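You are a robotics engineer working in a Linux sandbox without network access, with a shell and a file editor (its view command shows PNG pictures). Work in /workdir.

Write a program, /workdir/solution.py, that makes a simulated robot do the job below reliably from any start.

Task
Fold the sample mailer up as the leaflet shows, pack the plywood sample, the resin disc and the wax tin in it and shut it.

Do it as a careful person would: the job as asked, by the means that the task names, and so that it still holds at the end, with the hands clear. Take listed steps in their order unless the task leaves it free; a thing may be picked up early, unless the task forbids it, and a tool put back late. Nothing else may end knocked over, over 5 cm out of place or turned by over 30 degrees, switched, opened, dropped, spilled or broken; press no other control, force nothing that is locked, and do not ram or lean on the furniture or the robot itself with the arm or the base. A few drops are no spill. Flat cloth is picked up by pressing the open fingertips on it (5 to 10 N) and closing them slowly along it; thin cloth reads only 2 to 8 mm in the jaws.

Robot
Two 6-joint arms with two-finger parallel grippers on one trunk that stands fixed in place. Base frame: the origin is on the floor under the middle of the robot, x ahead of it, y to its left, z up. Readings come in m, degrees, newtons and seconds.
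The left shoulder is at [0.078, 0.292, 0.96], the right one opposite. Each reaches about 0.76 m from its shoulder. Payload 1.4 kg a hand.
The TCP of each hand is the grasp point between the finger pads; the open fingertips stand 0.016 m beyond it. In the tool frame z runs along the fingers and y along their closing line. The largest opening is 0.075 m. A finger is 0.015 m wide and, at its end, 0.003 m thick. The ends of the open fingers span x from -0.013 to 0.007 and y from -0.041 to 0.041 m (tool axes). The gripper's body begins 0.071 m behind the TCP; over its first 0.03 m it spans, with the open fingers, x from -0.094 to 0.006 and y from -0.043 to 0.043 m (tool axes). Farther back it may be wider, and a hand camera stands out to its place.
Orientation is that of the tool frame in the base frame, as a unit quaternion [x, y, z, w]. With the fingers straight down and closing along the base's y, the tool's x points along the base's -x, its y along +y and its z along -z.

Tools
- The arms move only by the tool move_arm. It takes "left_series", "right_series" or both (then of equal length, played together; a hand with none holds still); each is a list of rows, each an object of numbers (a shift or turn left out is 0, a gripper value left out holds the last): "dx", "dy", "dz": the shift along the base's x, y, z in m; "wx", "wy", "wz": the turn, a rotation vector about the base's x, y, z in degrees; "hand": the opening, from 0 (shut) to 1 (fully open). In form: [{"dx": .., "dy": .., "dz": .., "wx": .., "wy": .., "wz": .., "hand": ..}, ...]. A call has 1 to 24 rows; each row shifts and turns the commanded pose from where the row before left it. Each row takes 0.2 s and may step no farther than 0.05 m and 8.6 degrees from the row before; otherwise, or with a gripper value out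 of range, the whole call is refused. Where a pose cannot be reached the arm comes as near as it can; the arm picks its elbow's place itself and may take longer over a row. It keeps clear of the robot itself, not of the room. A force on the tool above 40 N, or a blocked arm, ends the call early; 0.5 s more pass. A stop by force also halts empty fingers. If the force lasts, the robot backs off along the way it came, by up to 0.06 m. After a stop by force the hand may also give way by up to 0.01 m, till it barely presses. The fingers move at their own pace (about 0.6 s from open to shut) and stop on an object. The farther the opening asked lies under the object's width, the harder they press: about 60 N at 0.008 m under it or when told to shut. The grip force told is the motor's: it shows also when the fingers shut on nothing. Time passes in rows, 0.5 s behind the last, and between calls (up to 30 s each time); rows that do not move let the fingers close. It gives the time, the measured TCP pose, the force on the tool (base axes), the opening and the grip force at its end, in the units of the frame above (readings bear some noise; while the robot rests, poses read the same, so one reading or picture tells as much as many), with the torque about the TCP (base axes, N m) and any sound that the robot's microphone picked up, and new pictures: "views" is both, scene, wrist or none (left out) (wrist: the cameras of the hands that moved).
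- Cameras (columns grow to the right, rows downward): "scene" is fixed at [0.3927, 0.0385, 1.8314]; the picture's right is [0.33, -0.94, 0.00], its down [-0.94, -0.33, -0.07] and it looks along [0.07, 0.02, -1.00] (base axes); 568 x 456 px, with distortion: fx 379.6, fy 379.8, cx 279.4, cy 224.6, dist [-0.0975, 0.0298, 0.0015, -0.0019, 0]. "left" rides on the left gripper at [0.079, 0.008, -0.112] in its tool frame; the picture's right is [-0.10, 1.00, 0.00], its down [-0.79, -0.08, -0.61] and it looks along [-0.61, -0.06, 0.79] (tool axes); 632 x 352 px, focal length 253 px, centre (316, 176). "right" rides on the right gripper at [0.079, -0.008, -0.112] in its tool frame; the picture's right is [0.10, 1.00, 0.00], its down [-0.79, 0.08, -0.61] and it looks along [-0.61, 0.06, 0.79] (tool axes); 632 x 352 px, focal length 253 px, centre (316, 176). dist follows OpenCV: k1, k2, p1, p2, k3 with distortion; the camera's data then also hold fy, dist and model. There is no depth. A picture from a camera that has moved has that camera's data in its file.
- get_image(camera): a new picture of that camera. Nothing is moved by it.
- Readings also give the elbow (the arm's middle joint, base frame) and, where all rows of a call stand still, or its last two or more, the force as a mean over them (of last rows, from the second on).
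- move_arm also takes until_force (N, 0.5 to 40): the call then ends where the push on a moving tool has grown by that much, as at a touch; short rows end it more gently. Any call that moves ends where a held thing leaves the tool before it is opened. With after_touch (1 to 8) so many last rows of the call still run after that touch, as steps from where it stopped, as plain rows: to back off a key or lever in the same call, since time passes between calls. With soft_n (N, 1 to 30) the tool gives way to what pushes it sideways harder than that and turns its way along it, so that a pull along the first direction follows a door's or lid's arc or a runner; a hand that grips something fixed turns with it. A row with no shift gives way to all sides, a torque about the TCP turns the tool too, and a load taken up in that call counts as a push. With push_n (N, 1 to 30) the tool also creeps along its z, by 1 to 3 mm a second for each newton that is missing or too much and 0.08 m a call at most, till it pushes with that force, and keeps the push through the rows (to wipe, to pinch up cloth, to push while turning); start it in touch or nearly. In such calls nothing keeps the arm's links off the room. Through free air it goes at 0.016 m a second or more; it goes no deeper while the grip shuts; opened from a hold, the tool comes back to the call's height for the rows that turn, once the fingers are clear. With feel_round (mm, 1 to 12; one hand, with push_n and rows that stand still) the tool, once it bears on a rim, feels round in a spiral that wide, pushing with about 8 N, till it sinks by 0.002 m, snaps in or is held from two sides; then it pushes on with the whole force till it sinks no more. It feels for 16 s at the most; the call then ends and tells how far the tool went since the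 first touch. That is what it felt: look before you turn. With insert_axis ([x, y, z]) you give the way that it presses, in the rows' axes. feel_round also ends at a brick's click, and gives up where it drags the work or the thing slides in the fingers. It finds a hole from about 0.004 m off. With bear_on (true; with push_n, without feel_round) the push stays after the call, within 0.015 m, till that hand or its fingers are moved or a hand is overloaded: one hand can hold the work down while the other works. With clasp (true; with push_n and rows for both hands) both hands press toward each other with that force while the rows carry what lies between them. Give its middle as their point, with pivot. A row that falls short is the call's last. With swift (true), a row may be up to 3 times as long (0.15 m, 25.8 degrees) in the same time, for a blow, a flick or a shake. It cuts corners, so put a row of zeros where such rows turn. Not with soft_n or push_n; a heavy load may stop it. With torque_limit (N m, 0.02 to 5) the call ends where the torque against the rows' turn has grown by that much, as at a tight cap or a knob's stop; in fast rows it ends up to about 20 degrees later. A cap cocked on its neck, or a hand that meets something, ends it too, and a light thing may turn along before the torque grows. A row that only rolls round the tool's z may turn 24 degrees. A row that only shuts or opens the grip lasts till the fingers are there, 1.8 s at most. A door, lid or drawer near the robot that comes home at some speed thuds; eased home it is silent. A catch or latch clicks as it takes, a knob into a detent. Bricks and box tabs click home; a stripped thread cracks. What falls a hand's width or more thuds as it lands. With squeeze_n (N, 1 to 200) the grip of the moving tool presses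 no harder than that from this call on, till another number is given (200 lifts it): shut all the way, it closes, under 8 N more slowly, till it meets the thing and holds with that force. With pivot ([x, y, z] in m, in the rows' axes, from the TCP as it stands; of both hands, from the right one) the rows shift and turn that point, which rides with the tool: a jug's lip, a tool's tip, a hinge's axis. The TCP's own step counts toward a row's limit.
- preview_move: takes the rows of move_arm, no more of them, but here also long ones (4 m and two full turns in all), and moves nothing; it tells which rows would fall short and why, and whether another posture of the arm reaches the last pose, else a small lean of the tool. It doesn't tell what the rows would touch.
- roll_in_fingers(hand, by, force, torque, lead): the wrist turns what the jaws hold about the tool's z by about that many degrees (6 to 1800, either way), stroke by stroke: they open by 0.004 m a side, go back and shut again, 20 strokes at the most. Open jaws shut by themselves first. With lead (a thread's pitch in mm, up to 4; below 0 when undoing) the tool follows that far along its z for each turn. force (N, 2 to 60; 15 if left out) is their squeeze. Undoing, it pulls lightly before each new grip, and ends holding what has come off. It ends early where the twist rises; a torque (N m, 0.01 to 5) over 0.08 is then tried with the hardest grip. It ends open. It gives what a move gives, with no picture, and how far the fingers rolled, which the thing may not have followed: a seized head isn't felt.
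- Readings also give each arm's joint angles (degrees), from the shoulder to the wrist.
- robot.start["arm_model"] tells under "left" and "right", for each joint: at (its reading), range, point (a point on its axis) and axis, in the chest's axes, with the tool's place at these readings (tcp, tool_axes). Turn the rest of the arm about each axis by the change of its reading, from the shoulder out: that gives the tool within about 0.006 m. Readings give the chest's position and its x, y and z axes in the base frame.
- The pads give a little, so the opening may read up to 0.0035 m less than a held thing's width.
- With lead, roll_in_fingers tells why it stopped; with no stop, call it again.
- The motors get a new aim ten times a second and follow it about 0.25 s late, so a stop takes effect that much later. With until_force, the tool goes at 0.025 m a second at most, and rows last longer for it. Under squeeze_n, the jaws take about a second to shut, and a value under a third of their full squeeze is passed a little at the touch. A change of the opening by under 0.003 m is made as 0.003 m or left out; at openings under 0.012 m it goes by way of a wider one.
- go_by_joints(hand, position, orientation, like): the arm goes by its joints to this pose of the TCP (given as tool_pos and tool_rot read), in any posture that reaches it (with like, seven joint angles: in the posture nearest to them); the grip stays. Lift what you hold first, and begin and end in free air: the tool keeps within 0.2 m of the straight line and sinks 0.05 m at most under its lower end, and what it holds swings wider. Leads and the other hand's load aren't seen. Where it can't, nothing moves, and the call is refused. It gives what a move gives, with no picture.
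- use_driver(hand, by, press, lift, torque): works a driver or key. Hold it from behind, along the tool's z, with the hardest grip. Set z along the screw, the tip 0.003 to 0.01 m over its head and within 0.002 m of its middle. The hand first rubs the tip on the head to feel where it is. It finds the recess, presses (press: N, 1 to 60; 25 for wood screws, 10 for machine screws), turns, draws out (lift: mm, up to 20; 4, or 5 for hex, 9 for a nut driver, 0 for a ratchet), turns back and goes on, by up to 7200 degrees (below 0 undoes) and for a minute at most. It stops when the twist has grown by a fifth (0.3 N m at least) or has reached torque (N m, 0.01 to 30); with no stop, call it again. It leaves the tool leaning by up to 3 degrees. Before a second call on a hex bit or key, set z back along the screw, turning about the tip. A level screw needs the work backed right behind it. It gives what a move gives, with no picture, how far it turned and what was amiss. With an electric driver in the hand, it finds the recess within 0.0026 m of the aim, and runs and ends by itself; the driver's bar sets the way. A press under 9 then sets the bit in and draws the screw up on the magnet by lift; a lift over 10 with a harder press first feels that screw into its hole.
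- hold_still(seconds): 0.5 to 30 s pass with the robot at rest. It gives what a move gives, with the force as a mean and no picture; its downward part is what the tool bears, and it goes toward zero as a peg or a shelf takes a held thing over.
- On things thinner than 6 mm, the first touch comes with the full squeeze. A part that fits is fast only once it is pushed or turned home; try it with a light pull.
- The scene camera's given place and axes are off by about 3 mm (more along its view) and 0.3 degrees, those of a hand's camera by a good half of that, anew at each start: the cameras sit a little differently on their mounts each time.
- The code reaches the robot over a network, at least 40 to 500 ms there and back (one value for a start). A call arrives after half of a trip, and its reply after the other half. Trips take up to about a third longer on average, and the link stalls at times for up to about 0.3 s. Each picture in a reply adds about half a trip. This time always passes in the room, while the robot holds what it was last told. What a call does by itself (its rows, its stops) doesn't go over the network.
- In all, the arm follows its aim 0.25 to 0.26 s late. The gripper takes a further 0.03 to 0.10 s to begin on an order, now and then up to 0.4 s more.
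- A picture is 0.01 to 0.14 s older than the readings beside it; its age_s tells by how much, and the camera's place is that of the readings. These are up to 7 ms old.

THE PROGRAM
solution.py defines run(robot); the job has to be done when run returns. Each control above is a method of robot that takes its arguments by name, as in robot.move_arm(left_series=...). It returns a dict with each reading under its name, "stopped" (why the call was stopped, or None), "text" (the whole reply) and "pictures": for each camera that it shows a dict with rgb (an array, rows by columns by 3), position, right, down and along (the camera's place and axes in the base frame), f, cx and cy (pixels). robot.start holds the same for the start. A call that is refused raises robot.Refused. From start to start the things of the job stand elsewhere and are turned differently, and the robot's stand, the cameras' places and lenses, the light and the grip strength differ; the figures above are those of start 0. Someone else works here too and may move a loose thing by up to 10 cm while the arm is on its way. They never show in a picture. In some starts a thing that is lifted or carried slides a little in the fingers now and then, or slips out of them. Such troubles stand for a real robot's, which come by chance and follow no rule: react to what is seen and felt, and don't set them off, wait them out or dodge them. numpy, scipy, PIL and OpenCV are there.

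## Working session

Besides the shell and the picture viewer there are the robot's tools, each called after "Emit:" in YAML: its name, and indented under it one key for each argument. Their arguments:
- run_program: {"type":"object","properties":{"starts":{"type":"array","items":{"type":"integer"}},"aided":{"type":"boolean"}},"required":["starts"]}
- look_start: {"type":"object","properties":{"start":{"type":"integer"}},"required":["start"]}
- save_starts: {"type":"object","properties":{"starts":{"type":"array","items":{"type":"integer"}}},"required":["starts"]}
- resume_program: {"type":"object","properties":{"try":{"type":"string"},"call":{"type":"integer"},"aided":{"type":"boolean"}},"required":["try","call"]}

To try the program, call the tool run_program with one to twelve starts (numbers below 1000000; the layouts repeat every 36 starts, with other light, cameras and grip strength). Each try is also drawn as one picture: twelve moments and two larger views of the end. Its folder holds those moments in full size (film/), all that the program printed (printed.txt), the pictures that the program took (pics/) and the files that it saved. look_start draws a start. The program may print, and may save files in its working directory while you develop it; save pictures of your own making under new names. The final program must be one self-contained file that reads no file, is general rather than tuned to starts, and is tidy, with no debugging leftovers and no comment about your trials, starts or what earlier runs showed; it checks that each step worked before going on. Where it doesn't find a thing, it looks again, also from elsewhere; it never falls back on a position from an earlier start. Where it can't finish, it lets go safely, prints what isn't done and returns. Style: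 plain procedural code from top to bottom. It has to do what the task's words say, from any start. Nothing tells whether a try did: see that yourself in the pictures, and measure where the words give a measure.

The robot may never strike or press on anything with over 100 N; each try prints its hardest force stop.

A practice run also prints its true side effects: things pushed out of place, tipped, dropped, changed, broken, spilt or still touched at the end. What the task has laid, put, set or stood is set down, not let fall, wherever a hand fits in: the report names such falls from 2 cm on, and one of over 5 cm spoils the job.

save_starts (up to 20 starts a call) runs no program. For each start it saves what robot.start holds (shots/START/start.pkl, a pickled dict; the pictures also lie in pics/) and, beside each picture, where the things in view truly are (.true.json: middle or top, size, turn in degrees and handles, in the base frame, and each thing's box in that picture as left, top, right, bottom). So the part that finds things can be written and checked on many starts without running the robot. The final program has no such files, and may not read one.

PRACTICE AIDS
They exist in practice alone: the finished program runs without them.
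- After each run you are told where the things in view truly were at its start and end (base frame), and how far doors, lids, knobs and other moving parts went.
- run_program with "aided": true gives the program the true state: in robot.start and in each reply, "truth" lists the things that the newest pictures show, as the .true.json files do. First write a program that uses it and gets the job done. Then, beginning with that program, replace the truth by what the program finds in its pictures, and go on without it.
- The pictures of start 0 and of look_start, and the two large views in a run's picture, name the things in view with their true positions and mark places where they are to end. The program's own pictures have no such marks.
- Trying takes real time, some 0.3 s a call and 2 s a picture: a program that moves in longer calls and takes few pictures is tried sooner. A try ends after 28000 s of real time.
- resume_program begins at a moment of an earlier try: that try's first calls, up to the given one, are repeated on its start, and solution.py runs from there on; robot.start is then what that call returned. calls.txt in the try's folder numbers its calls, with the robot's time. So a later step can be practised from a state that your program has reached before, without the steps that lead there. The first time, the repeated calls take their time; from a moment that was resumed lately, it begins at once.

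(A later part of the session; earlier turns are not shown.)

```bash
cd /workdir && cat src/b_see.py
```

```text
# ---------------------------------------------------------------- seeing
# One state vector, with its covariance, holds the mailer's pose and creases, the offsets of each arm's joints, the
# errors of the cameras' mounts, and the play that is new in each picture. Every picture refines it.

POSE = slice(0, 3)
FOLDS = slice(3, 19)
OFFSETS = {"left": slice(19, 25), "right": slice(25, 31)}
MOUNT = {"left": slice(31, 37), "right": slice(37, 43), "scene": slice(43, 49)}
PLAY = slice(49, 55)


def start_state():
    spread = np.zeros(55)
    spread[POSE], spread[FOLDS], spread[PLAY] = (10, 10, 3), 0.3, (0.3, 0.3, 0.3, 0.6, 0.6, 0.6)
    spread[MOUNT["scene"]] = 0.3, 0.3, 0.3, 3, 3, 4
    for hand in HANDS:
        spread[OFFSETS[hand]] = 0.5, 0.5, 0.7, 2, 2, 2.5
        spread[MOUNT[hand]] = 0.2, 0.2, 0.2, 1.6, 1.6, 1.6
    S.update(x=np.zeros(55), cov=np.diag(spread ** 2), grey={}, sighted=set())


def folds():
    return dict(zip(CREASES, S["x"][FOLDS]))


def reset(index, value, spread):
    S["x"][index] = value
    S["cov"][index, :] = S["cov"][:, index] = 0
    S["cov"][index, index] = spread ** 2


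def expect(angles, spread):
    """Says where creases should stand now, and how sure that is."""
    for name, angle in angles.items():
        reset(FOLDS.start + CREASES.index(name), angle, spread)


def may_have_slid(distance, angle):
    S["cov"][POSE, POSE] += np.diag([distance, distance, angle]) ** 2


def mailer_frame():
    x, y, yaw = S["x"][POSE]
    return turn([0, 0, yaw]), np.array([x, y, TABLE])


def joints(hand):
    return np.delete(np.array(S["reply"][hand + "_joint angles"], float), 2)


def read_pose(hand):
    reply = S["reply"]
    return np.array(reply[hand + "_tool_pos"]) * 1000, Rotation.from_quat(reply[hand + "_tool_rot"]).as_matrix()


def true_arm(hand):
    """The arm as it truly stands: its reading, put right by the joints' offsets."""
    position, tool = read_pose(hand)
    plain, plain_tool, _, _ = forward(hand, joints(hand))
    true, true_tool, points, axes = forward(hand, joints(hand) + S["x"][OFFSETS[hand]])
    return position + true - plain, true_tool @ plain_tool.T @ tool, points, axes


def camera(name, picture):
    """Where the camera truly is, and the twists (state index, axis, point) by which the state moves it."""
    axes = np.array([picture["right"], picture["down"], picture["along"]], float).T
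    place, mount, twists = np.array(picture["position"]) * 1000, S["x"][MOUNT[name]], []
    if name in HANDS:
        position, tool = read_pose(name)
        true, true_tool, points, joint_axes = true_arm(name)
        play = S["x"][PLAY]
        r = turn(play[:3]) @ true_tool @ tool.T
        place, axes = true + play[3:] + r @ (place - position), r @ axes
        twists += [(OFFSETS[name].start + j, joint_axes[j], points[j]) for j in range(6)]
        twists += [(PLAY.start + j, np.eye(3)[j % 3], true if j < 3 else None) for j in range(6)]
    twists += [(MOUNT[name].start + j, axes[:, j % 3], place if j < 3 else None) for j in range(6)]
    return {"place": place + axes @ mount[3:], "axes": axes @ turn(mount[:3]), "twists": twists,
            "f": np.array([picture["f"], picture.get("fy", picture["f"])]),
            "centre": np.array([picture["cx"], picture["cy"]]), "dist": picture.get("dist"),
            "shape": picture["rgb"].shape[:2]}


def project(cam, points):
    local = (points - cam["place"]) @ cam["axes"]
    flat = local[..., :2] / np.maximum(local[..., 2:], 5.0)
    if cam["dist"] is not None:
        k1, k2, p1, p2, k3 = cam["dist"]
        x, y = flat[..., 0], flat[..., 1]
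        r2 = np.minimum(x * x + y * y, 1.6)
        gain = 1 + k1 * r2 + k2 * r2 ** 2 + k3 * r2 ** 3
        flat = np.stack([x * gain + 2 * p1 * x * y + p2 * (r2 + 2 * x * x),
                         y * gain + p1 * (r2 + 2 * y * y) + 2 * p2 * x * y], -1)
    return flat * cam["f"] + cam["centre"]


def sample(image, pixels):
    pixels = np.clip(pixels, -9000, 9000).astype(np.float32)
    return cv2.remap(image, pixels[..., 0], pixels[..., 1], cv2.INTER_LINEAR, borderValue=np.nan)


def paint(mask, cam, points, convex=True):
    """Fills the picture of a polygon, or of a convex body, as far as it lies before the camera."""
    depth = (points - cam["place"]) @ cam["axes"][:, 2] - 10
    kept = []
    for i in range(len(points)):
        if depth[i] >= 0:
            kept.append(points[i])
        for j in range(i) if convex else [(i + 1) % len(points)]:
            if depth[i] * depth[j] < 0:
                kept.append(points[i] + (points[j] - points[i]) * depth[i] / (depth[i] - depth[j]))
    if len(kept) > 2:
        pixels = np.round(np.clip(project(cam, np.array(kept)), -20000, 20000) * 4).astype(np.int32)
        cv2.fillPoly(mask, [cv2.convexHull(pixels) if convex else pixels], 1, shift=2)


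def robot_mask(name, cam):
    """The pixels that the robot's own arms may cover."""
    mask = np.zeros(cam["shape"], np.uint8)
    ball = np.array([[x, y, z] for x in (-1, 0, 1) for y in (-1, 0, 1) for z in (-1, 0, 1) if (x + y + z) % 2], float)
    ball /= np.linalg.norm(ball, axis=1)[:, None]
    for hand in HANDS:
        position, tool, points, axes = true_arm(hand)
        for piece in hand_hulls(S["reply"][hand + "_opening"] * 1000):
            paint(mask, cam, position + (piece + (hand != name) * 3 * np.sign(piece - piece.mean(0))) @ tool.T)
        if hand != name:
            rods = [(points[1], points[2], 55), (points[2], points[3], 55), (points[3], points[4], 70),
                    (points[4], position + tool @ [-44, 0, -110], 50),
                    (points[4], points[4] + 65 * SIDE[hand] * axes[4], 48),
                    (position + tool @ [0, 0, -125], position + tool @ [85, 0, -118], 22)]
            for a, b, radius in rods:
                paint(mask, cam, np.vstack([a + radius * ball, b + radius * ball]))
    if name in HANDS:
        mask[255:, 170:470] = 1
    else:
        paint(mask, cam, np.array([[x, y, z] for x in (-130, 168) for y in (-400, 400) for z in (850, 920)], float))
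    return cv2.dilate(mask, np.ones((9, 9) if name in HANDS else (3, 3))) > 0


def view_of(name, picture):
    """A picture's camera and its logarithmic colours, NaN behind the robot."""
    cam = camera(name, picture)
    logs = np.log(cv2.GaussianBlur(picture["rgb"].astype(np.float32), (0, 0), 0.7) + 2)
    logs[robot_mask(name, cam)] = np.nan
    return {"name": name, "cam": cam, "logs": logs}


def from_above(view, xs, ys, height=0.0):
    """The view's colours on a level grid: rows along x, columns along y."""
    points = np.stack([*np.meshgrid(xs, ys, indexing="ij"), np.full((len(xs), len(ys)), TABLE + height)], -1)
    logs = sample(view["logs"], project(view["cam"], points))
    logs[(points - view["cam"]["place"]) @ view["cam"]["axes"][:, 2] < 25] = np.nan
    return logs


def hues(view, logs):
    """How much redder than blue, and greener than red, these colours are than the table: the same in shade."""
    if view["name"] not in S["grey"]:
        table = from_above(view, np.arange(360, 550, 4), np.arange(-440, 440, 4)).reshape(-1, 3)
        table = table[table.min(1) > 3.4] @ np.array([[1, -1], [0, 1], [-1, 0]])
        if len(table) < 300:
            return np.zeros((2, *logs.shape[:-1]), np.float32) * np.nan
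        S["grey"][view["name"]] = np.median(table[abs(table[:, 0] - np.percentile(table[:, 0], 15)) < 0.13], 0)
    red, green = S["grey"][view["name"]].astype(np.float32)
    return logs[..., 0] - logs[..., 2] - red, logs[..., 1] - logs[..., 0] - green


def card_map(view, logs):
    """1 on card, 0 on the grey table, NaN behind the robot."""
    card = np.clip(hues(view, logs)[0] / 0.38, 0, 1)
    card[logs.max(-1) < 3] = 0
    return card


def silhouette(cam, angles):
    """The pixels that the mailer covers with its creases at these angles, and the panels' frames."""
    r, origin = mailer_frame()
    frames = [(r @ a, r @ b + origin) for a, b in panel_frames(angles).values()]
    mask = np.zeros(cam["shape"], np.uint8)
    for (a, b), (_, _, _, corners) in zip(frames, PANELS.values()):
        for face in (-CARD / 2, CARD / 2):
            paint(mask, cam, (corners + [0, 0, face]) @ a.T + b, convex=False)
    return mask, frames


def outline(cam):
    """The points of the mailer's outline in this view: places, pixels, outward directions, sample numbers."""
    mask, frames = silhouette(cam, folds())
    turns, shifts = np.array([a for a, _ in frames])[EDGE_PANEL], np.array([b for _, b in frames])[EDGE_PANEL]
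    points = np.einsum("nij,nj->ni", turns, EDGE) + shifts
    outward, face = np.einsum("nij,nj->ni", turns, EDGE_NORMAL), turns[:, :, 2]
    pixels = project(cam, points)
    along = project(cam, points + np.cross(face, outward)) - pixels
    stride = np.linalg.norm(along, axis=1) + 1e-9
    normals = np.c_[along[:, 1], -along[:, 0]] / stride[:, None]
    normals *= np.sign(((project(cam, points + outward) - pixels) * normals).sum(1))[:, None]
    points = points + face * CARD / 2 * np.sign(((project(cam, points + face) - pixels) * normals).sum(1))[:, None]
    pixels = project(cam, points)
    beyond = sample(mask.astype(np.float32), pixels[:, None] + normals[:, None] * np.array([2.5, 5])[:, None])
    seen = np.flatnonzero((beyond.max(1) < 0.3) & ((points - cam["place"]) @ cam["axes"][:, 2] > 25) & (stride > 0.1))
    return points[seen], pixels[seen], normals[seen], seen


def slopes(cam, points, pixels, normals, seen):
    """How far each outline point moves along its direction, in pixels, for each element of the state."""
    gradient = np.stack([((project(cam, points + 0.1 * e) - pixels) * normals).sum(1) / 0.1 for e in np.eye(3)], 1)
    r, origin = mailer_frame()
    frames = panel_frames(folds())
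    table = np.zeros((len(points), len(S["x"])))
    table[:, :2] = gradient[:, :2]
    table[:, 2] = np.radians(np.cross(points - origin, gradient)[:, 2])
    for k, name in enumerate(CREASES):
        (a, b), (_, point, axis, _) = frames[name], PANELS[name]
        lever = points - origin - r @ (a @ point + b)
        table[:, FOLDS.start + k] = np.radians(np.cross(lever, gradient) @ (r @ a @ axis)) * CARRIED[k, seen]
    for index, axis, point in cam["twists"]:
        table[:, index] = -(gradient @ axis if point is None else np.radians(np.cross(points - point, gradient) @ axis))
    return table


def find_edges(card, pixels, normals, reach):
    """The nearest step from card to no card along each direction, within reach: its distance and strength."""
    steps = np.arange(-reach.max() - 2, reach.max() + 2.1, 0.5)
    profile = sample(card, pixels[:, None] + steps[None, :, None] * normals[:, None])
    drop, steps = np.nan_to_num(profile[:, :-8] - profile[:, 8:]), steps[4:-4]
    best = (drop * (abs(steps) <= reach[:, None]) * (1 - 0.3 * abs(steps) / reach[:, None])).argmax(1)
    strength = drop[np.arange(len(best)), best] * (abs(steps[best]) <= reach)
    weight = np.clip(drop - 0.6 * strength[:, None], 0, 1) * (abs(np.arange(len(steps)) - best[:, None]) < 7)
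    return (weight * steps).sum(1) / (weight.sum(1) + 1e-9), strength


def refine(name, picture, card, prior, reaches):
    """Fits the state to the picture's edges. Returns the information matrix and the matched share and count."""
    inverse_cov = np.linalg.inv(S["cov"])
    information, share, count = inverse_cov, 0.0, 0
    for limit in reaches:
        cam = camera(name, picture)
        points, pixels, normals, seen = outline(cam)
        if len(seen) < 8:
            return inverse_cov, 0.0, 0
        table = slopes(cam, points, pixels, normals, seen)
        reach = np.clip(2.5 * np.sqrt(((table @ S["cov"]) * table).sum(1)) + 2, 3, limit)
        gap, strength = find_edges(card, pixels, normals, reach)
        found, step = strength > 0.35, np.zeros(len(prior))
        for _ in range(4):
            weight = found * 0.3 / (1 + ((gap - table @ step) / np.maximum(0.8, reach / 4)) ** 2)
            information = inverse_cov + table.T @ (table * weight[:, None])
            step = np.linalg.solve(information, table.T @ (weight * gap) + inverse_cov @ (prior - S["x"]))
        S["x"] = S["x"] + step
        visible = np.isfinite(sample(card, pixels[:, None] + normals[:, None] * np.array([-3, 3])[:, None]).sum(1))
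        count = int((found & (abs(gap - table @ step) < 1.8)).sum())
        share = count / max(1, visible.sum())
    return information, share, count


def rough_aim(name, picture, card):
    """A first guess at a wrist's offsets, from a search for the turn that puts card inside the outline."""
    cam = camera(name, picture)
    points, pixels, normals, seen = outline(cam)
    table = slopes(cam, points, pixels, normals, seen)[:, OFFSETS[name]][:, 3:]
    guesses = np.stack(np.meshgrid(*[np.arange(-7, 7.1, 1.0)] * 3), -1).reshape(-1, 3)
    moved = pixels + (guesses @ table.T)[..., None] * normals
    score = np.nansum(sample(card, moved - 6 * normals) - sample(card, moved + 6 * normals), 1)
    S["x"][OFFSETS[name]][3:] += guesses[np.argmax(score - 0.2 * (guesses ** 2).sum(1))]


def sight_fingers(hand, picture):
    """Finds how the camera sits on its mount, from where the open fingers show in its picture."""
    dark = -np.log(cv2.GaussianBlur(picture["rgb"].astype(np.float32).mean(2), (0, 0), 0.6) + 8)
    position, tool, _, _ = true_arm(hand)
    shift = S["x"][MOUNT[hand]][3:]
    for reach in (10.0, 7.0, 4.0, 3.0, 2.0):
        cam, points, normals = camera(hand, picture), [], []
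        for side in (1, -1):
            corners = position + (FINGER_END + [0, S["reply"][hand + "_opening"] * 500, 0]) * [1, side, 1] @ tool.T
            pixels = project(cam, corners)
            ring = cv2.convexHull(pixels.astype(np.float32), returnPoints=False)[:, 0]
            for i, j in zip(ring, np.roll(ring, -1)):
                run, length = pixels[j] - pixels[i], np.linalg.norm(pixels[j] - pixels[i])
                count = max(1, int(length / 3)) if min(i, j) < 4 else 0
                points += [corners[i] + (corners[j] - corners[i]) * (k + 0.5) / count for k in range(count)]
                normals += [np.array([run[1], -run[0]]) / length] * count
        points, normals = np.array(points), np.array(normals)
        pixels = project(cam, points)
        table = np.stack([((project(cam, points - axis) - pixels) * normals).sum(1) for axis in cam["axes"].T], 1)
        gap, strength = find_edges(dark, pixels, normals, np.full(len(points), reach))
        weight = (strength > 0.15) / (1 + (gap / (reach / 2)) ** 2)
        shift += np.linalg.solve(table.T @ (table * weight[:, None]) + 0.2 * np.eye(3),
                                 table.T @ (weight * gap) - 0.2 * shift)
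    for j in range(3):
        reset(MOUNT[hand].start + 3 + j, shift[j], 0.5 if weight.mean() > 0.5 else 1.6)


def use_picture(name, picture):
    """Refines the state from one picture; says which share of the outline in view lay where it should."""
    first = name in HANDS and name not in S["sighted"]
    for j, spread in enumerate((0.3, 0.3, 0.3, 0.6, 0.6, 0.6)):
        reset(PLAY.start + j, 0.0, spread)
    if first:
        sight_fingers(name, picture)
    view = view_of(name, picture)
    card, prior = card_map(view, view["logs"]), S["x"].copy()
    if first:
        rough_aim(name, picture, card)
    information, share, count = refine(name, picture, card, prior, (24, 18, 13, 9, 6, 4, 3, 3))
    if share < 0.5 or count < 20:
        S["x"] = prior
        return 0.0
    S["cov"] = np.linalg.inv(information)
    S["sighted"].add(name)
    return share


def best_guess(pictures, guesses):
    """The one of these sets of angles that covers far more card and less table than the present ones do, if any."""
    scores = np.zeros(len(guesses) + 1)
    for name, picture in pictures.items():
        view = view_of(name, picture)
        cam = view["cam"]
        area = min(np.linalg.norm(cam["place"] - mailer_frame()[1]) / cam["f"][0], 1.5) ** 2
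        evidence = area * np.nan_to_num(2 * card_map(view, view["logs"]) - 1)
        scores += [evidence[silhouette(cam, {**folds(), **guess})[0] > 0].sum() for guess in [{}, *guesses]]
    if scores.max() > scores[0] + 350:
        note('guess', guesses[scores[1:].argmax()], round(scores.max() - scores[0]))
        return guesses[scores[1:].argmax()]
    return None


def belief():
    return {"x": S["x"].copy(), "cov": S["cov"].copy()}


def use_pictures(pictures, guesses):
    """Refines the state from several pictures; says which share of the outline was matched in the first."""
    before = belief()
    shares = [use_picture(name, picture) for name, picture in pictures.items()]
    guess = guesses and best_guess(pictures, guesses)
    if guess:
        S.update(before)
        expect(guess, 6)
        shares = [use_picture(name, picture) for name, picture in pictures.items()]
    return shares[0]


def photo(name):
    reply = S["robot"].get_image(camera=name)
    S["clicks"] += reply["text"].count("click")
    return reply["pictures"][name]


def shoot(name):
    return view_of(name, photo(name))


def look(*names, guesses=()):
    """Takes new pictures and refines the state from them; returns the share of outline matched in the first.

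    guesses are the ways in which creases may stand if the last step went wrong. A mailer that is not where it
    was is sought all over the table."""
    pictures, before = {name: photo(name) for name in names}, belief()
    share = use_pictures(pictures, guesses)
    if names[0] != "scene" and share < 0.6:
        S.update(before)
        may_have_slid(6, 2)
        return look("scene", *names, guesses=guesses)
    if names[0] == "scene" and share < 0.8:
        near = belief()
        S.update(before)
        if find_mailer(view_of("scene", pictures["scene"])) > 0.3:
            anew = use_pictures(pictures, guesses)
            note('sought', S["x"][POSE], round(anew, 2), 'near', near["x"][POSE], round(share, 2))
            if anew > max(0.8, share + 0.1):
                return anew
        S.update(near)
    return share
```

```bash
cd /workdir && cat src/d_find.py src/e_arrange.py
```

```text
# ---------------------------------------------------------------- finding things on the table

PLY, DISC, TIN = "plywood sample", "resin disc", "wax tin"
SIZE = {PLY: (45, 70), DISC: (44, 44), TIN: (48, 48)}
HEIGHT = {PLY: 18, DISC: 16, TIN: 18}
CELL = 4.0
XS, YS = np.arange(0, 930, CELL), np.arange(-660, 661, CELL)


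def filled(shape, polygons):
    """A mask of polygons that are given in rows and columns."""
    mask = np.zeros(shape, np.uint8)
    for polygon in polygons:
        cv2.fillPoly(mask, [np.round(polygon[:, 1::-1] * 8).astype(np.int32)], 1, shift=3)
    return mask


def shadow_of_mailer(cam, yaw, height=0.0):
    """The mailer's panels as the camera sees them against a level plane, counted from the mailer's origin."""
    origin, r = mailer_frame()[1], turn([0, 0, yaw])
    eye, polygons = cam["place"] - origin, []
    for (a, b), (_, _, _, corners) in zip(panel_frames(folds()).values(), PANELS.values()):
        points = (corners @ a.T + b) @ r.T
        polygons.append(eye + (points - eye) * (eye[2] - height) / np.maximum(eye[2] - points[:, 2:], 15))
    return polygons


def find_mailer(view):
    """Searches the whole table for the mailer's outline and sets its pose; returns how well it fits, up to 1."""
    logs = from_above(view, XS, YS)
    evidence = np.nan_to_num(2 * card_map(view, logs) - 1)
    evidence[(XS < S.get("edge", 0))[:, None] | np.zeros(len(YS), bool)] = 0
    evidence, best = np.pad(evidence, 70), (-1.0,)
    for yaw in range(-180, 180, 4):
        inside = filled((141, 141), [polygon / CELL + 70 for polygon in shadow_of_mailer(view["cam"], yaw)])
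        ring = cv2.dilate(inside, np.ones((11, 11))) - inside
        score = cv2.matchTemplate(evidence, np.float32(inside / inside.sum() - ring / ring.sum()), cv2.TM_CCORR) / 2
        i, j = np.unravel_index(score.argmax(), score.shape)
        best = max(best, (score[i, j], XS[i], YS[j], yaw))
    for index, spread in enumerate((6, 6, 3)):
        reset(index, best[1 + index], spread)
    return best[0]


def find_table_edge(views):
    """The x of the table's front edge: where the table's grey gives way to the floor and the robot's base."""
    xs, ys, votes = np.arange(130, 420, 2.0), np.arange(-440, 441, CELL), 0
    for view in views:
        logs = from_above(view, xs, ys)
        red = hues(view, logs)[0]
        grey = abs(red) < 0.11
        level = np.median(logs[..., 1][grey & (xs > 330)[:, None]])
        votes += np.where(grey & (abs(logs[..., 1] - level) < 0.45), 1, np.where(red < 0.32, -1, 0)).sum(1)
    return xs[np.cumsum(votes).argmin()]


def find_leaflet(view):
    """A mask of the table where the leaflet stands."""
    logs = from_above(view, XS, YS)
    red, far = hues(view, logs)[0], (XS > 500)[:, None]
    level = np.median(logs[..., 1][(abs(red) < 0.11) & (abs(XS - 480) < 90)[:, None] & (abs(YS) < 400)])
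    white = cv2.morphologyEx(np.uint8(far & (logs[..., 1] > level + 0.3) & (red < 0.25)), cv2.MORPH_OPEN,
                             np.ones((3, 3)))
    count, labels, stats, _ = cv2.connectedComponentsWithStats(cv2.dilate(white, np.ones((5, 5))))
    if count < 2 or stats[1:, 4].max() < 600:
        return np.zeros(white.shape, np.uint8)
    cells = np.argwhere((labels == 1 + stats[1:, 4].argmax()) & (white > 0))
    return filled(white.shape, [cv2.convexHull(cells.astype(np.int32))[:, 0].astype(float)])


def footprint(item, yaw):
    """The item's outline about its middle."""
    width, length = SIZE[item]
    if item == PLY:
        points = np.array([[-1, -1], [1, -1], [1, 1], [-1, 1]]) * [width / 2, length / 2]
    else:
        points = np.array([[cos(a), sin(a)] for a in range(0, 360, 15)]) * width / 2
    return points @ turn([0, 0, yaw])[:2, :2].T


def free_room(without=()):
    """For each cell of the table, the distance to the leaflet or the nearest sample."""
    taken = S["leaflet"] | filled(S["leaflet"].shape, [(footprint(item, yaw) + [x - XS[0], y - YS[0]]) / CELL
                                                       for item, (x, y, yaw) in S["items"].items()
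                                                       if item not in without])
    return np.minimum(cv2.distanceTransform(1 - taken, cv2.DIST_L2, 5), 500) * CELL


def room_at(room, places):
    """The free room at places that are given as complex numbers."""
    return room[np.clip(np.round((places.real - XS[0]) / CELL).astype(int), 0, len(XS) - 1),
                np.clip(np.round((places.imag - YS[0]) / CELL).astype(int), 0, len(YS) - 1)]


def item_map(item, view, xs, ys, height):
    """On a level grid, 1 where the colour is the item's, else 0, and NaN behind the robot."""
    logs = from_above(view, xs, ys, height)
    red, green = hues(view, logs)
    if item == TIN:
        return np.clip((green - 0.15) / 0.3, 0, 1) * (logs[..., 1] > 3.3)
    if item == DISC:
        return np.clip((-green - 0.26) / 0.15, 0, 1) * (red > 0.5) * (logs[..., 0] > 3.6)
    corner, step = mailer_frame()[1] - [xs[0], ys[0], 0], xs[1] - xs[0]
    card = filled(red.shape, [(polygon + corner) / step
                              for polygon in shadow_of_mailer(view["cam"], S["x"][POSE][2], height)])
    card = cv2.dilate(card, np.ones((int(4 / step) * 2 + 1,) * 2)) > 0
    wood = np.where(card, (red + green - 0.255) / 0.05, (red - 0.12) / 0.15)
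    return np.clip(wood, 0, 1) * (green > -0.36) * (red > 0.12) * (logs[..., 0] > 3.4)


def fit_item(item, view, near, reach, step, level, hidden):
    """The best match of an item's outline within reach of a place: its score, up to 1, and its x, y and yaw."""
    half, middle = int(66 / step), level + HEIGHT[item] / 2
    xs, ys = (np.arange(centre - reach - 66, centre + reach + 66.5, step) for centre in near[:2])
    evidence = np.nan_to_num(item_map(item, view, xs, ys, middle), nan=hidden).astype(np.float32)
    eye, best = view["cam"]["place"] - [*near[:2], TABLE], (-1.0,)
    places = xs[:, None] + 1j * ys
    usable = ((room_at(free_room(SIZE), places) > 15) & (places.real > S["edge"])
              & (abs(places - 60 - 300j * np.sign(ys)) < 730))
    for yaw in [0] if item != PLY else np.arange(-90, 90, 6) if hidden == 0 else near[2] + np.arange(-8, 9):
        rims = [eye[:2] + (footprint(item, yaw) - eye[:2]) * (eye[2] - middle) / max(eye[2] - z, 20)
                for z in (level, level + HEIGHT[item])]
        hull = cv2.convexHull(np.float32(np.vstack(rims)))[:, 0]
        inside = filled((2 * half + 1,) * 2, [hull * (1 - step / 50) / step + half])
        ring = cv2.dilate(inside, cv2.getStructuringElement(cv2.MORPH_ELLIPSE, (int(9 / step) * 2 + 1,) * 2)) - inside
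        score = cv2.matchTemplate(evidence, np.float32(inside / inside.sum() - ring / ring.sum()), cv2.TM_CCORR)
        score *= usable[half:-half, half:-half]
        i, j = np.unravel_index(score.argmax(), score.shape)
        best = max(best, (score[i, j], xs[i + half], ys[j + half], yaw))
    return best[0], np.array(best[1:], float)


def find_item(item, view, near=(440, 0), reach=560, level=0.0):
    """Where an item lies in this view: how well it fits, up to 1, and its x, y and yaw."""
    score, place = fit_item(item, view, near, reach, 3.0, level, 0.0)
    return score, fit_item(item, view, place, 12, 1.0, level, 0.5)[1]


def find_in_box(item, view):
    """As find_item, on the box's floor. That has the plywood's hue, so the plywood is found by its light top."""
    origin = mailer_frame()[1]
    if item != PLY:
        return find_item(item, view, origin, 75, CARD)
    xs, ys = origin[0] + np.arange(-80, 81), origin[1] + np.arange(-125, 126)
    light = from_above(view, xs, ys, CARD + HEIGHT[PLY])[..., 1]
    light, best = np.nan_to_num(light, nan=np.nanmedian(light)), (-1.0,)
    for yaw in S["x"][POSE][2] + np.arange(-30, 31, 3):
        top = filled((101, 101), [footprint(PLY, yaw) + 50])
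        rim, ring = top - cv2.erode(top, np.ones((7, 7))), cv2.dilate(top, np.ones((7, 7))) - top
        score = cv2.matchTemplate(light, np.float32(rim / rim.sum() - ring / ring.sum()), cv2.TM_CCORR)
        i, j = np.unravel_index(score.argmax(), score.shape)
        best = max(best, (score[i, j], xs[i + 50], ys[j + 50], yaw))
    return 1.5 * best[0], np.array(best[1:])


# ---------------------------------------------------------------- arranging the table

HAND_FOR = {PLY: "right", DISC: "right", TIN: "left"}
PACKING_LEAN = {PLY: 31, DISC: 39, TIN: 25}
GRASP_HEIGHT = 7.0
MIDDLE = 45j
FRICTION_RADIUS = 135.0
WORK_X = 397.0


def pose_at(place, height, tool, opening=0.0):
    """The pose with the fingertips at this height over a place of the table."""
    return np.array([*place[:2], TABLE + height]) - tool @ TIP, tool, opening


def bearing_of(hand, place):
    return np.degrees(np.arctan2(place[1] - 300 * SIDE[hand], place[0] - 60))


def aside(hand, x=300, y=390):
    return pose_at((x, y * SIDE[hand]), 200, held(-75 * SIDE[hand], 8, 180), 75)


def way_to(hand, pose, height):
    """Up to a height, across with the wrist turning the way it can, and down to the pose."""
    start, end = (shifted(p, [0, 0, max(0, TABLE + height - (p[0] + p[1] @ TIP)[2])]) for p in (aimed(hand), pose))
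    tool = forward(hand, (inverse(hand, *start[:2]) + inverse(hand, *end[:2])) / 2)[1]
    return [start, ((start[0] + end[0]) / 2, tool, start[2]), end, pose]


def travel(hand, pose, height=70, speed=200):
    return go(hand, *way_to(hand, pose, height), speed=speed)


def sweep_views():
    """Views of the whole table by all cameras, with the hands out of the way, and again from other places."""
    for x, y in ((300, 390), (260, 520), (450, 330), (250, 230)):
        move(250, **{hand: way_to(hand, aside(hand, x, y), 200) for hand in HANDS})
        yield [shoot(name) for name in ("scene", *HANDS)]


def search_mailer():
    for views in sweep_views():
        before = belief()
        if find_mailer(views[0]) > 0.3 and look("scene") > 0.6:
            return views
        S.update(before)
    raise Trouble("the mailer is not to be seen")


def search_items(items):
    missing = list(items)
    for views in sweep_views():
        for item in list(missing):
            score, place = max((find_item(item, view) for view in views), key=lambda found: found[0])
            if score > 0.45:
                S["items"][item] = place
                missing.remove(item)
        if not missing:
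            return
    raise Trouble(f"the {missing[0]} is not to be seen")


def survey():
    """Finds the mailer, the table's edge, the leaflet and the samples, and learns how the wrists truly stand."""
    views = search_mailer()
    S["leaflet"] = find_leaflet(views[0])
    middle = mailer_frame()[1] + mailer_frame()[0] @ [0, MIDDLE.imag, 0]
    for height, out, turned in ((130, 170, 0), (70, 160, 35)):
        paths = {}
        for hand in HANDS:
            place = np.array([np.clip(middle[0] - 110 + 2 * turned, 260, 430), np.clip(middle[1], -60, 110) + out * SIDE[hand]])
            heading = np.degrees(np.arctan2(*(middle[:2] - place)[::-1]))
            paths[hand] = [pose_at(place, height, held(np.clip(heading, -85, 85), 8, 180), 75)]
        move(250, **paths)
        look(*HANDS)
    S["edge"] = find_table_edge(next(sweep_views()))
    search_items(SIZE)


def grasp_for(item, place, leans):
    """The heading and lean with which the hand can take or put the item at this place, or None."""
    hand, room = HAND_FOR[item], free_room([item])
    bearing = bearing_of(hand, place)
    if item == PLY:
        headings = sorted((place[2] + 90, place[2] - 90), key=lambda heading: abs(wrap(heading - bearing)))
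    else:
        headings = [bearing - SIDE[hand] * angle for angle in (60, 30, 0, 90, -30, -60)]
    for least in (14, 4):
        for lean in leans:
            for heading in headings:
                tool = held(heading, lean, heading + 180)
                fingers = complex(*place[:2]) + np.array([37j, -37j]) * np.exp(1j * np.radians(heading))
                if room_at(room, fingers).min() > least and all(
                        reachable(hand, pose_at(place, height, tool)) for height in (0, 65)):
                    return heading, lean
    return None


def draw_near(item):
    """Hooks the fingers behind an item that lies too far away, and draws it towards the shoulder."""
    hand, place = HAND_FOR[item], S["items"][item]
    bearing = bearing_of(hand, place)
    tool, outward = held(bearing - 90 * SIDE[hand], 52, bearing + 180), np.array([cos(bearing), sin(bearing), 0])
    behind = place + outward * ((footprint(item, place[2]) @ outward[:2]).max() + 24)
    if margin(hand, pose_at(behind, 35, tool)) < 0:
        raise Trouble(f"the {item} lies out of reach")
    travel(hand, pose_at(behind, 8, tool), 40)
    go(hand, pose_at(behind - 130 * outward, 8, tool), speed=80)
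    go(hand, pose_at(behind - 115 * outward, 70, tool))
    S["items"][item] = place - 120 * outward


def holds(item):
    return -6 < S["reply"][HAND_FOR[item] + "_opening"] * 1000 - SIZE[item][0] < 4


def tip_height(hand):
    return (true_arm(hand)[0] + true_arm(hand)[1] @ TIP)[2] - TABLE


def pick(item, leans):
    """Takes an item off the table; returns the lean of the grasp, or None where no grasp of these leans reaches it."""
    hand, opening = HAND_FOR[item], SIZE[item][0] + 26
    ahead, missed = 0.0, False
    for _ in range(8):
        grasp = grasp_for(item, S["items"][item], leans)
        if grasp is None:
            return None
        heading, lean = grasp
        tool, forward_way = held(heading, lean, heading + 180), np.array([cos(heading), sin(heading), 0])
        travel(hand, pose_at(S["items"][item], 60, tool, opening), 70)
        score, place = find_item(item, shoot(hand), S["items"][item], 130)
        say(f'see {item} {score:.2f} {place} was {S["items"][item]} grasp {heading:.0f} {lean}')
        if score < 0.4:
            search_items([item])
            continue
        moved, S["items"][item] = place - S["items"][item], place
        if missed and abs(moved @ forward_way) > 5:
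            ahead += 3 * np.sign(moved @ forward_way)
        twist, missed = wrap(2 * moved[2]) / 2, False
        if np.hypot(*moved[:2]) > 22 or abs(twist) > 15:
            continue
        tool, place = turn([0, 0, twist]) @ tool, place + forward_way * (ahead + lean / 8) * (item != PLY)
        go(hand, pose_at(place, 32, tool, opening), speed=90)
        if go(hand, pose_at(place, GRASP_HEIGHT, tool, opening), speed=70):
            go(hand, pose_at(place, GRASP_HEIGHT, tool), squeeze_n=25)
            S["grasp height"] = max(GRASP_HEIGHT, tip_height(hand))
            go(hand, pose_at(place, S["grasp height"] + 29, tool), speed=90)
            say(f'lifted {item} at {S["grasp height"]:.1f}', hand)
            if holds(item):
                S["carried"] = item
                return lean
        go(hand, pose_at(place, GRASP_HEIGHT + 4, tool, opening), pose_at(place, 60, tool, opening), squeeze_n=200)
        missed = True
    raise Trouble(f"the {item} cannot be picked up")


def release(item, play):
    """Lowers the item till it stands, and opens the fingers by so much."""
    hand = HAND_FOR[item]
    press(hand, 6, 3)
    go(hand, (*aimed(hand)[:2], SIZE[item][0] + play), squeeze_n=200)
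    S["carried"] = None


def carry(item, place, tool):
    """Carries the item in the hand to a place, just high enough to pass over the others."""
    hand, height = HAND_FOR[item], S["grasp height"] + 29
    travel(hand, pose_at(place, height, tool), height, 130)


def set_down(item, place, tool):
    """Sets the item in the hand down at a place of the table; False if it has slipped out on the way."""
    hand = HAND_FOR[item]
    carry(item, place, tool)
    if not holds(item):
        go(hand, (*aimed(hand)[:2], 75), squeeze_n=200)
        S["carried"] = None
        return False
    go(hand, pose_at(place, S["grasp height"] + 6, tool), speed=70)
    release(item, 20)
    let_go(hand, 55)
    S["items"][item] = np.array(place, float)
    return True


def park(item):
    """Puts an item aside, clear of the folding, and turned so that it is easy to pack."""
    hand = HAND_FOR[item]
    for _ in range(5):
        lean = pick(item, (min(31, PACKING_LEAN[item]), 15, 0, 30, 40, -15, -28))
        if lean is None:
            draw_near(item)
            continue
        room, first = free_room([item]), max(S["edge"] + 65, 380 if item == PLY else 330)
        r, origin = mailer_frame()
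        blank = (EDGE @ r.T + origin)[:, :2]
        for place in [(x, y * SIDE[hand], 90) for y in (410, 470) for x in np.arange(first, 560, 20)]:
            grasp = grasp_for(item, place, [lean])
            if (room_at(room, np.array(complex(*place[:2]))) > 80 and np.linalg.norm(blank - place[:2], axis=1).min() > 55
                    and grasp and grasp_for(item, place, [PACKING_LEAN[item]])):
                break
        else:
            place, grasp = S["items"][item], None
        if set_down(item, place, held(grasp[0], lean, grasp[0] + 180) if grasp else aimed(hand)[1]):
            say(f'parked {item} {np.array(place)}', hand)
            return
        search_items([item])
    raise Trouble(f"the {item} cannot be put aside")


def edge_pushes():
    """All pushes on the flat blank's rim, as complex numbers counted from its middle.

    Returns the rim, and for each push the finger's place, the outward direction there, the blank's shift and turn
    for each mm of the finger's way, and the length of that way."""
    room = cv2.distanceTransform(1 - filled((600, 600), [panel[3] + 300 for panel in PANELS.values()]), cv2.DIST_L2, 5)
    free = room[tuple(np.round(EDGE + 18 * EDGE_NORMAL + 300).astype(int).T[:2])] > 16
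    points, outward = EDGE @ [1, 1j, 0] - MIDDLE, EDGE_NORMAL @ [1, 1j, 0]
    straight = (np.roll(outward, 2) / np.roll(outward, -2)).real > 0.85
    chosen, slant, length = (grid.ravel() for grid in np.meshgrid(
        np.flatnonzero(free & straight)[::4], (-16, 0, 16), (12, 25, 42, 65, 95, 130, 175, 230)))
    force = -outward[chosen] * np.exp(1j * np.radians(slant))
    spin = (points[chosen].conj() * force).imag / FRICTION_RADIUS ** 2 + 1e-9
    speed = abs(force + 1j * spin * points[chosen])
    return points[free][::6], points[chosen] + 4 * outward[chosen], outward[chosen], force / speed, spin / speed, length


RIM, PUSH_AT, PUSH_OUT, PUSH_SHIFT, PUSH_SPIN, PUSH_LENGTH = edge_pushes()


def pushed(middle, facing, shares):
    """The blank's middle and facing after these shares of each push, and the finger's place."""
    spin = np.exp(1j * PUSH_SPIN * PUSH_LENGTH * np.array(shares)[:, None])
    middles = middle + facing * PUSH_SHIFT * (spin - 1) / (1j * PUSH_SPIN)
    return middles, facing * spin, middles + facing * spin * PUSH_AT


def rate_pushes(middle, facing, goal, room):
    """The blank's middle and facing after each push, and how far it then is from the goal; infinite if unsafe."""
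    middles, facings, fingers = pushed(middle, facing, (0, 0.25, 0.5, 0.75, 1))
    fingers[0] += 12 * facing * PUSH_OUT
    gaps = room_at(room, middles[..., None] + facings[..., None] * RIM).min(2)
    arm = fingers - 60 - 300j * np.sign(fingers[2].imag)
    outward = (np.diff(fingers, axis=0) / arm[1:]).real * abs(arm[1:]) / abs(np.diff(fingers, axis=0))
    safe = ((gaps.min(0) >= min(14, gaps[0, 0])) & (middles.real.min(0) > min(S["edge"] + 70, middle.real - 2))
            & (fingers.real.min(0) > max(S["edge"] + 16, 235)) & (room_at(room, fingers).min(0) > 45)
            & (abs(arm[1:]) < 530 - 100 * outward).all(0) & (abs(arm) < 640).all(0))
    away = np.hypot(abs((middles[-1] - goal).real + 0.6j * (middles[-1] - goal).imag), 220 * np.angle(facings[-1] * 1j))
    return middles[-1], facings[-1], np.where(safe, away, np.inf)


def push_tool(hand, track):
    """An attitude in which the fingertips trail the wrist all along this track, so that they cannot dig in."""
    way = (track[-1] - track[0]) / abs(track[-1] - track[0])
    arm = track.mean() - 60 - 300j * SIDE[hand]
    runs = np.gradient(track) / abs(np.gradient(track))
    for back in (0, 14, 28, 40):
        lean = 24 * way - back * arm / abs(arm)
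        for heading in sorted(-SIDE[hand] * np.array([25, 70, 115]), key=lambda a: abs(wrap(a - np.angle(way, deg=True)))):
            tool = held(heading, min(abs(lean), 48), np.angle(lean, deg=True))
            trail = ((tool @ [-44, 0, -180]) @ [1, 1j, 0] / runs).real
            if trail.min() > 35 and all(reachable(hand, pose_at((z.real, z.imag), height, tool))
                                        for z in track[[0, len(track) // 2, -1]] for height in (0, 60)):
                return tool
    return None


def plan_push(goal):
    """The push that, with the best one after it, takes the blank nearest to its goal."""
    r, origin = mailer_frame()
    facing, room = complex(*r[:2, 0]), free_room()
    middle = complex(*origin[:2]) + facing * MIDDLE
    middles, facings, first = rate_pushes(middle, facing, goal, room)
    order = np.argsort(first)[:np.isfinite(first).sum()]
    order = np.r_[order[:50], order[50:650:6]]
    costs = [0.25 * first[k] + min(first[k], rate_pushes(middles[k], facings[k], goal, room)[2].min() + 5) for k in order]
    for k in order[np.argsort(costs)]:
        middles, facings, fingers = pushed(middle, facing, np.linspace(0, 1, int(PUSH_LENGTH[k] / 45) + 2))
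        track = np.r_[fingers[0, k] + 12 * facing * PUSH_OUT[k], fingers[:, k]]
        hand = "left" if track.mean().imag > 0 else "right"
        tool = push_tool(hand, track)
        if tool is not None:
            end = middles[-1, k] - facings[-1, k] * MIDDLE
            return hand, tool, np.c_[track.real, track.imag], (end.real, end.imag, np.angle(facings[-1, k], deg=True))
    raise Trouble("the hands cannot get at the blank")


def blank_goal():
    """The pose for the flat blank: before the robot with the lid away, between the table's edge and the leaflet."""
    leaflet = XS[S["leaflet"][:, abs(YS) < 110].any(1)].min(initial=900)
    return np.array([max(min(WORK_X, leaflet - 266), S["edge"] + 92), 0, -90])


def slide_blank():
    """Pushes the flat blank by its rim till it lies at its goal."""
    goal = blank_goal()
    for _ in range(24):
        off = S["x"][POSE] - goal
        if abs(off[0]) < 9 and abs(off[1]) < 20 and abs(wrap(off[2])) < 3:
            S["x"][2] = wrap(S["x"][2])
            return
        hand, tool, track, end = plan_push(complex(*goal[:2]) - 1j * MIDDLE)
        paths = {hand: way_to(hand, pose_at(track[0], 7, tool), 60)}
        if abs(aimed(OTHER[hand])[0][1]) < 380:
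            go(OTHER[hand], aside(OTHER[hand]), speed=250)
        move(200, **paths)
        press(hand, 7, 3)
        level, lead = (aimed(hand)[0] + tool @ TIP)[2] - TABLE, np.zeros(2)
        lowest = level - 5
        for place in track[2:]:
            if not go(hand, pose_at(place + lead, level, tool), speed=110):
                break
            miss = pose_at(place, level, tool)[0] - true_arm(hand)[0]
            lead = np.clip(lead + 0.8 * miss[:2], -15, 15)
            level = max(lowest, level + np.clip((lift_force(hand) - 7) / 4, -1.5, 3))
        go(hand, shifted((*true_arm(hand)[:2], 0.0), [0, 0, 60]))
        S["x"][POSE] = end
        may_have_slid(12, 6)
        if not look("scene"):
            search_mailer()
        look(hand)
        say(f'{hand} planned {np.array(end)} est {S["x"][POSE]}')
    raise Trouble("the blank will not go to its place")
```

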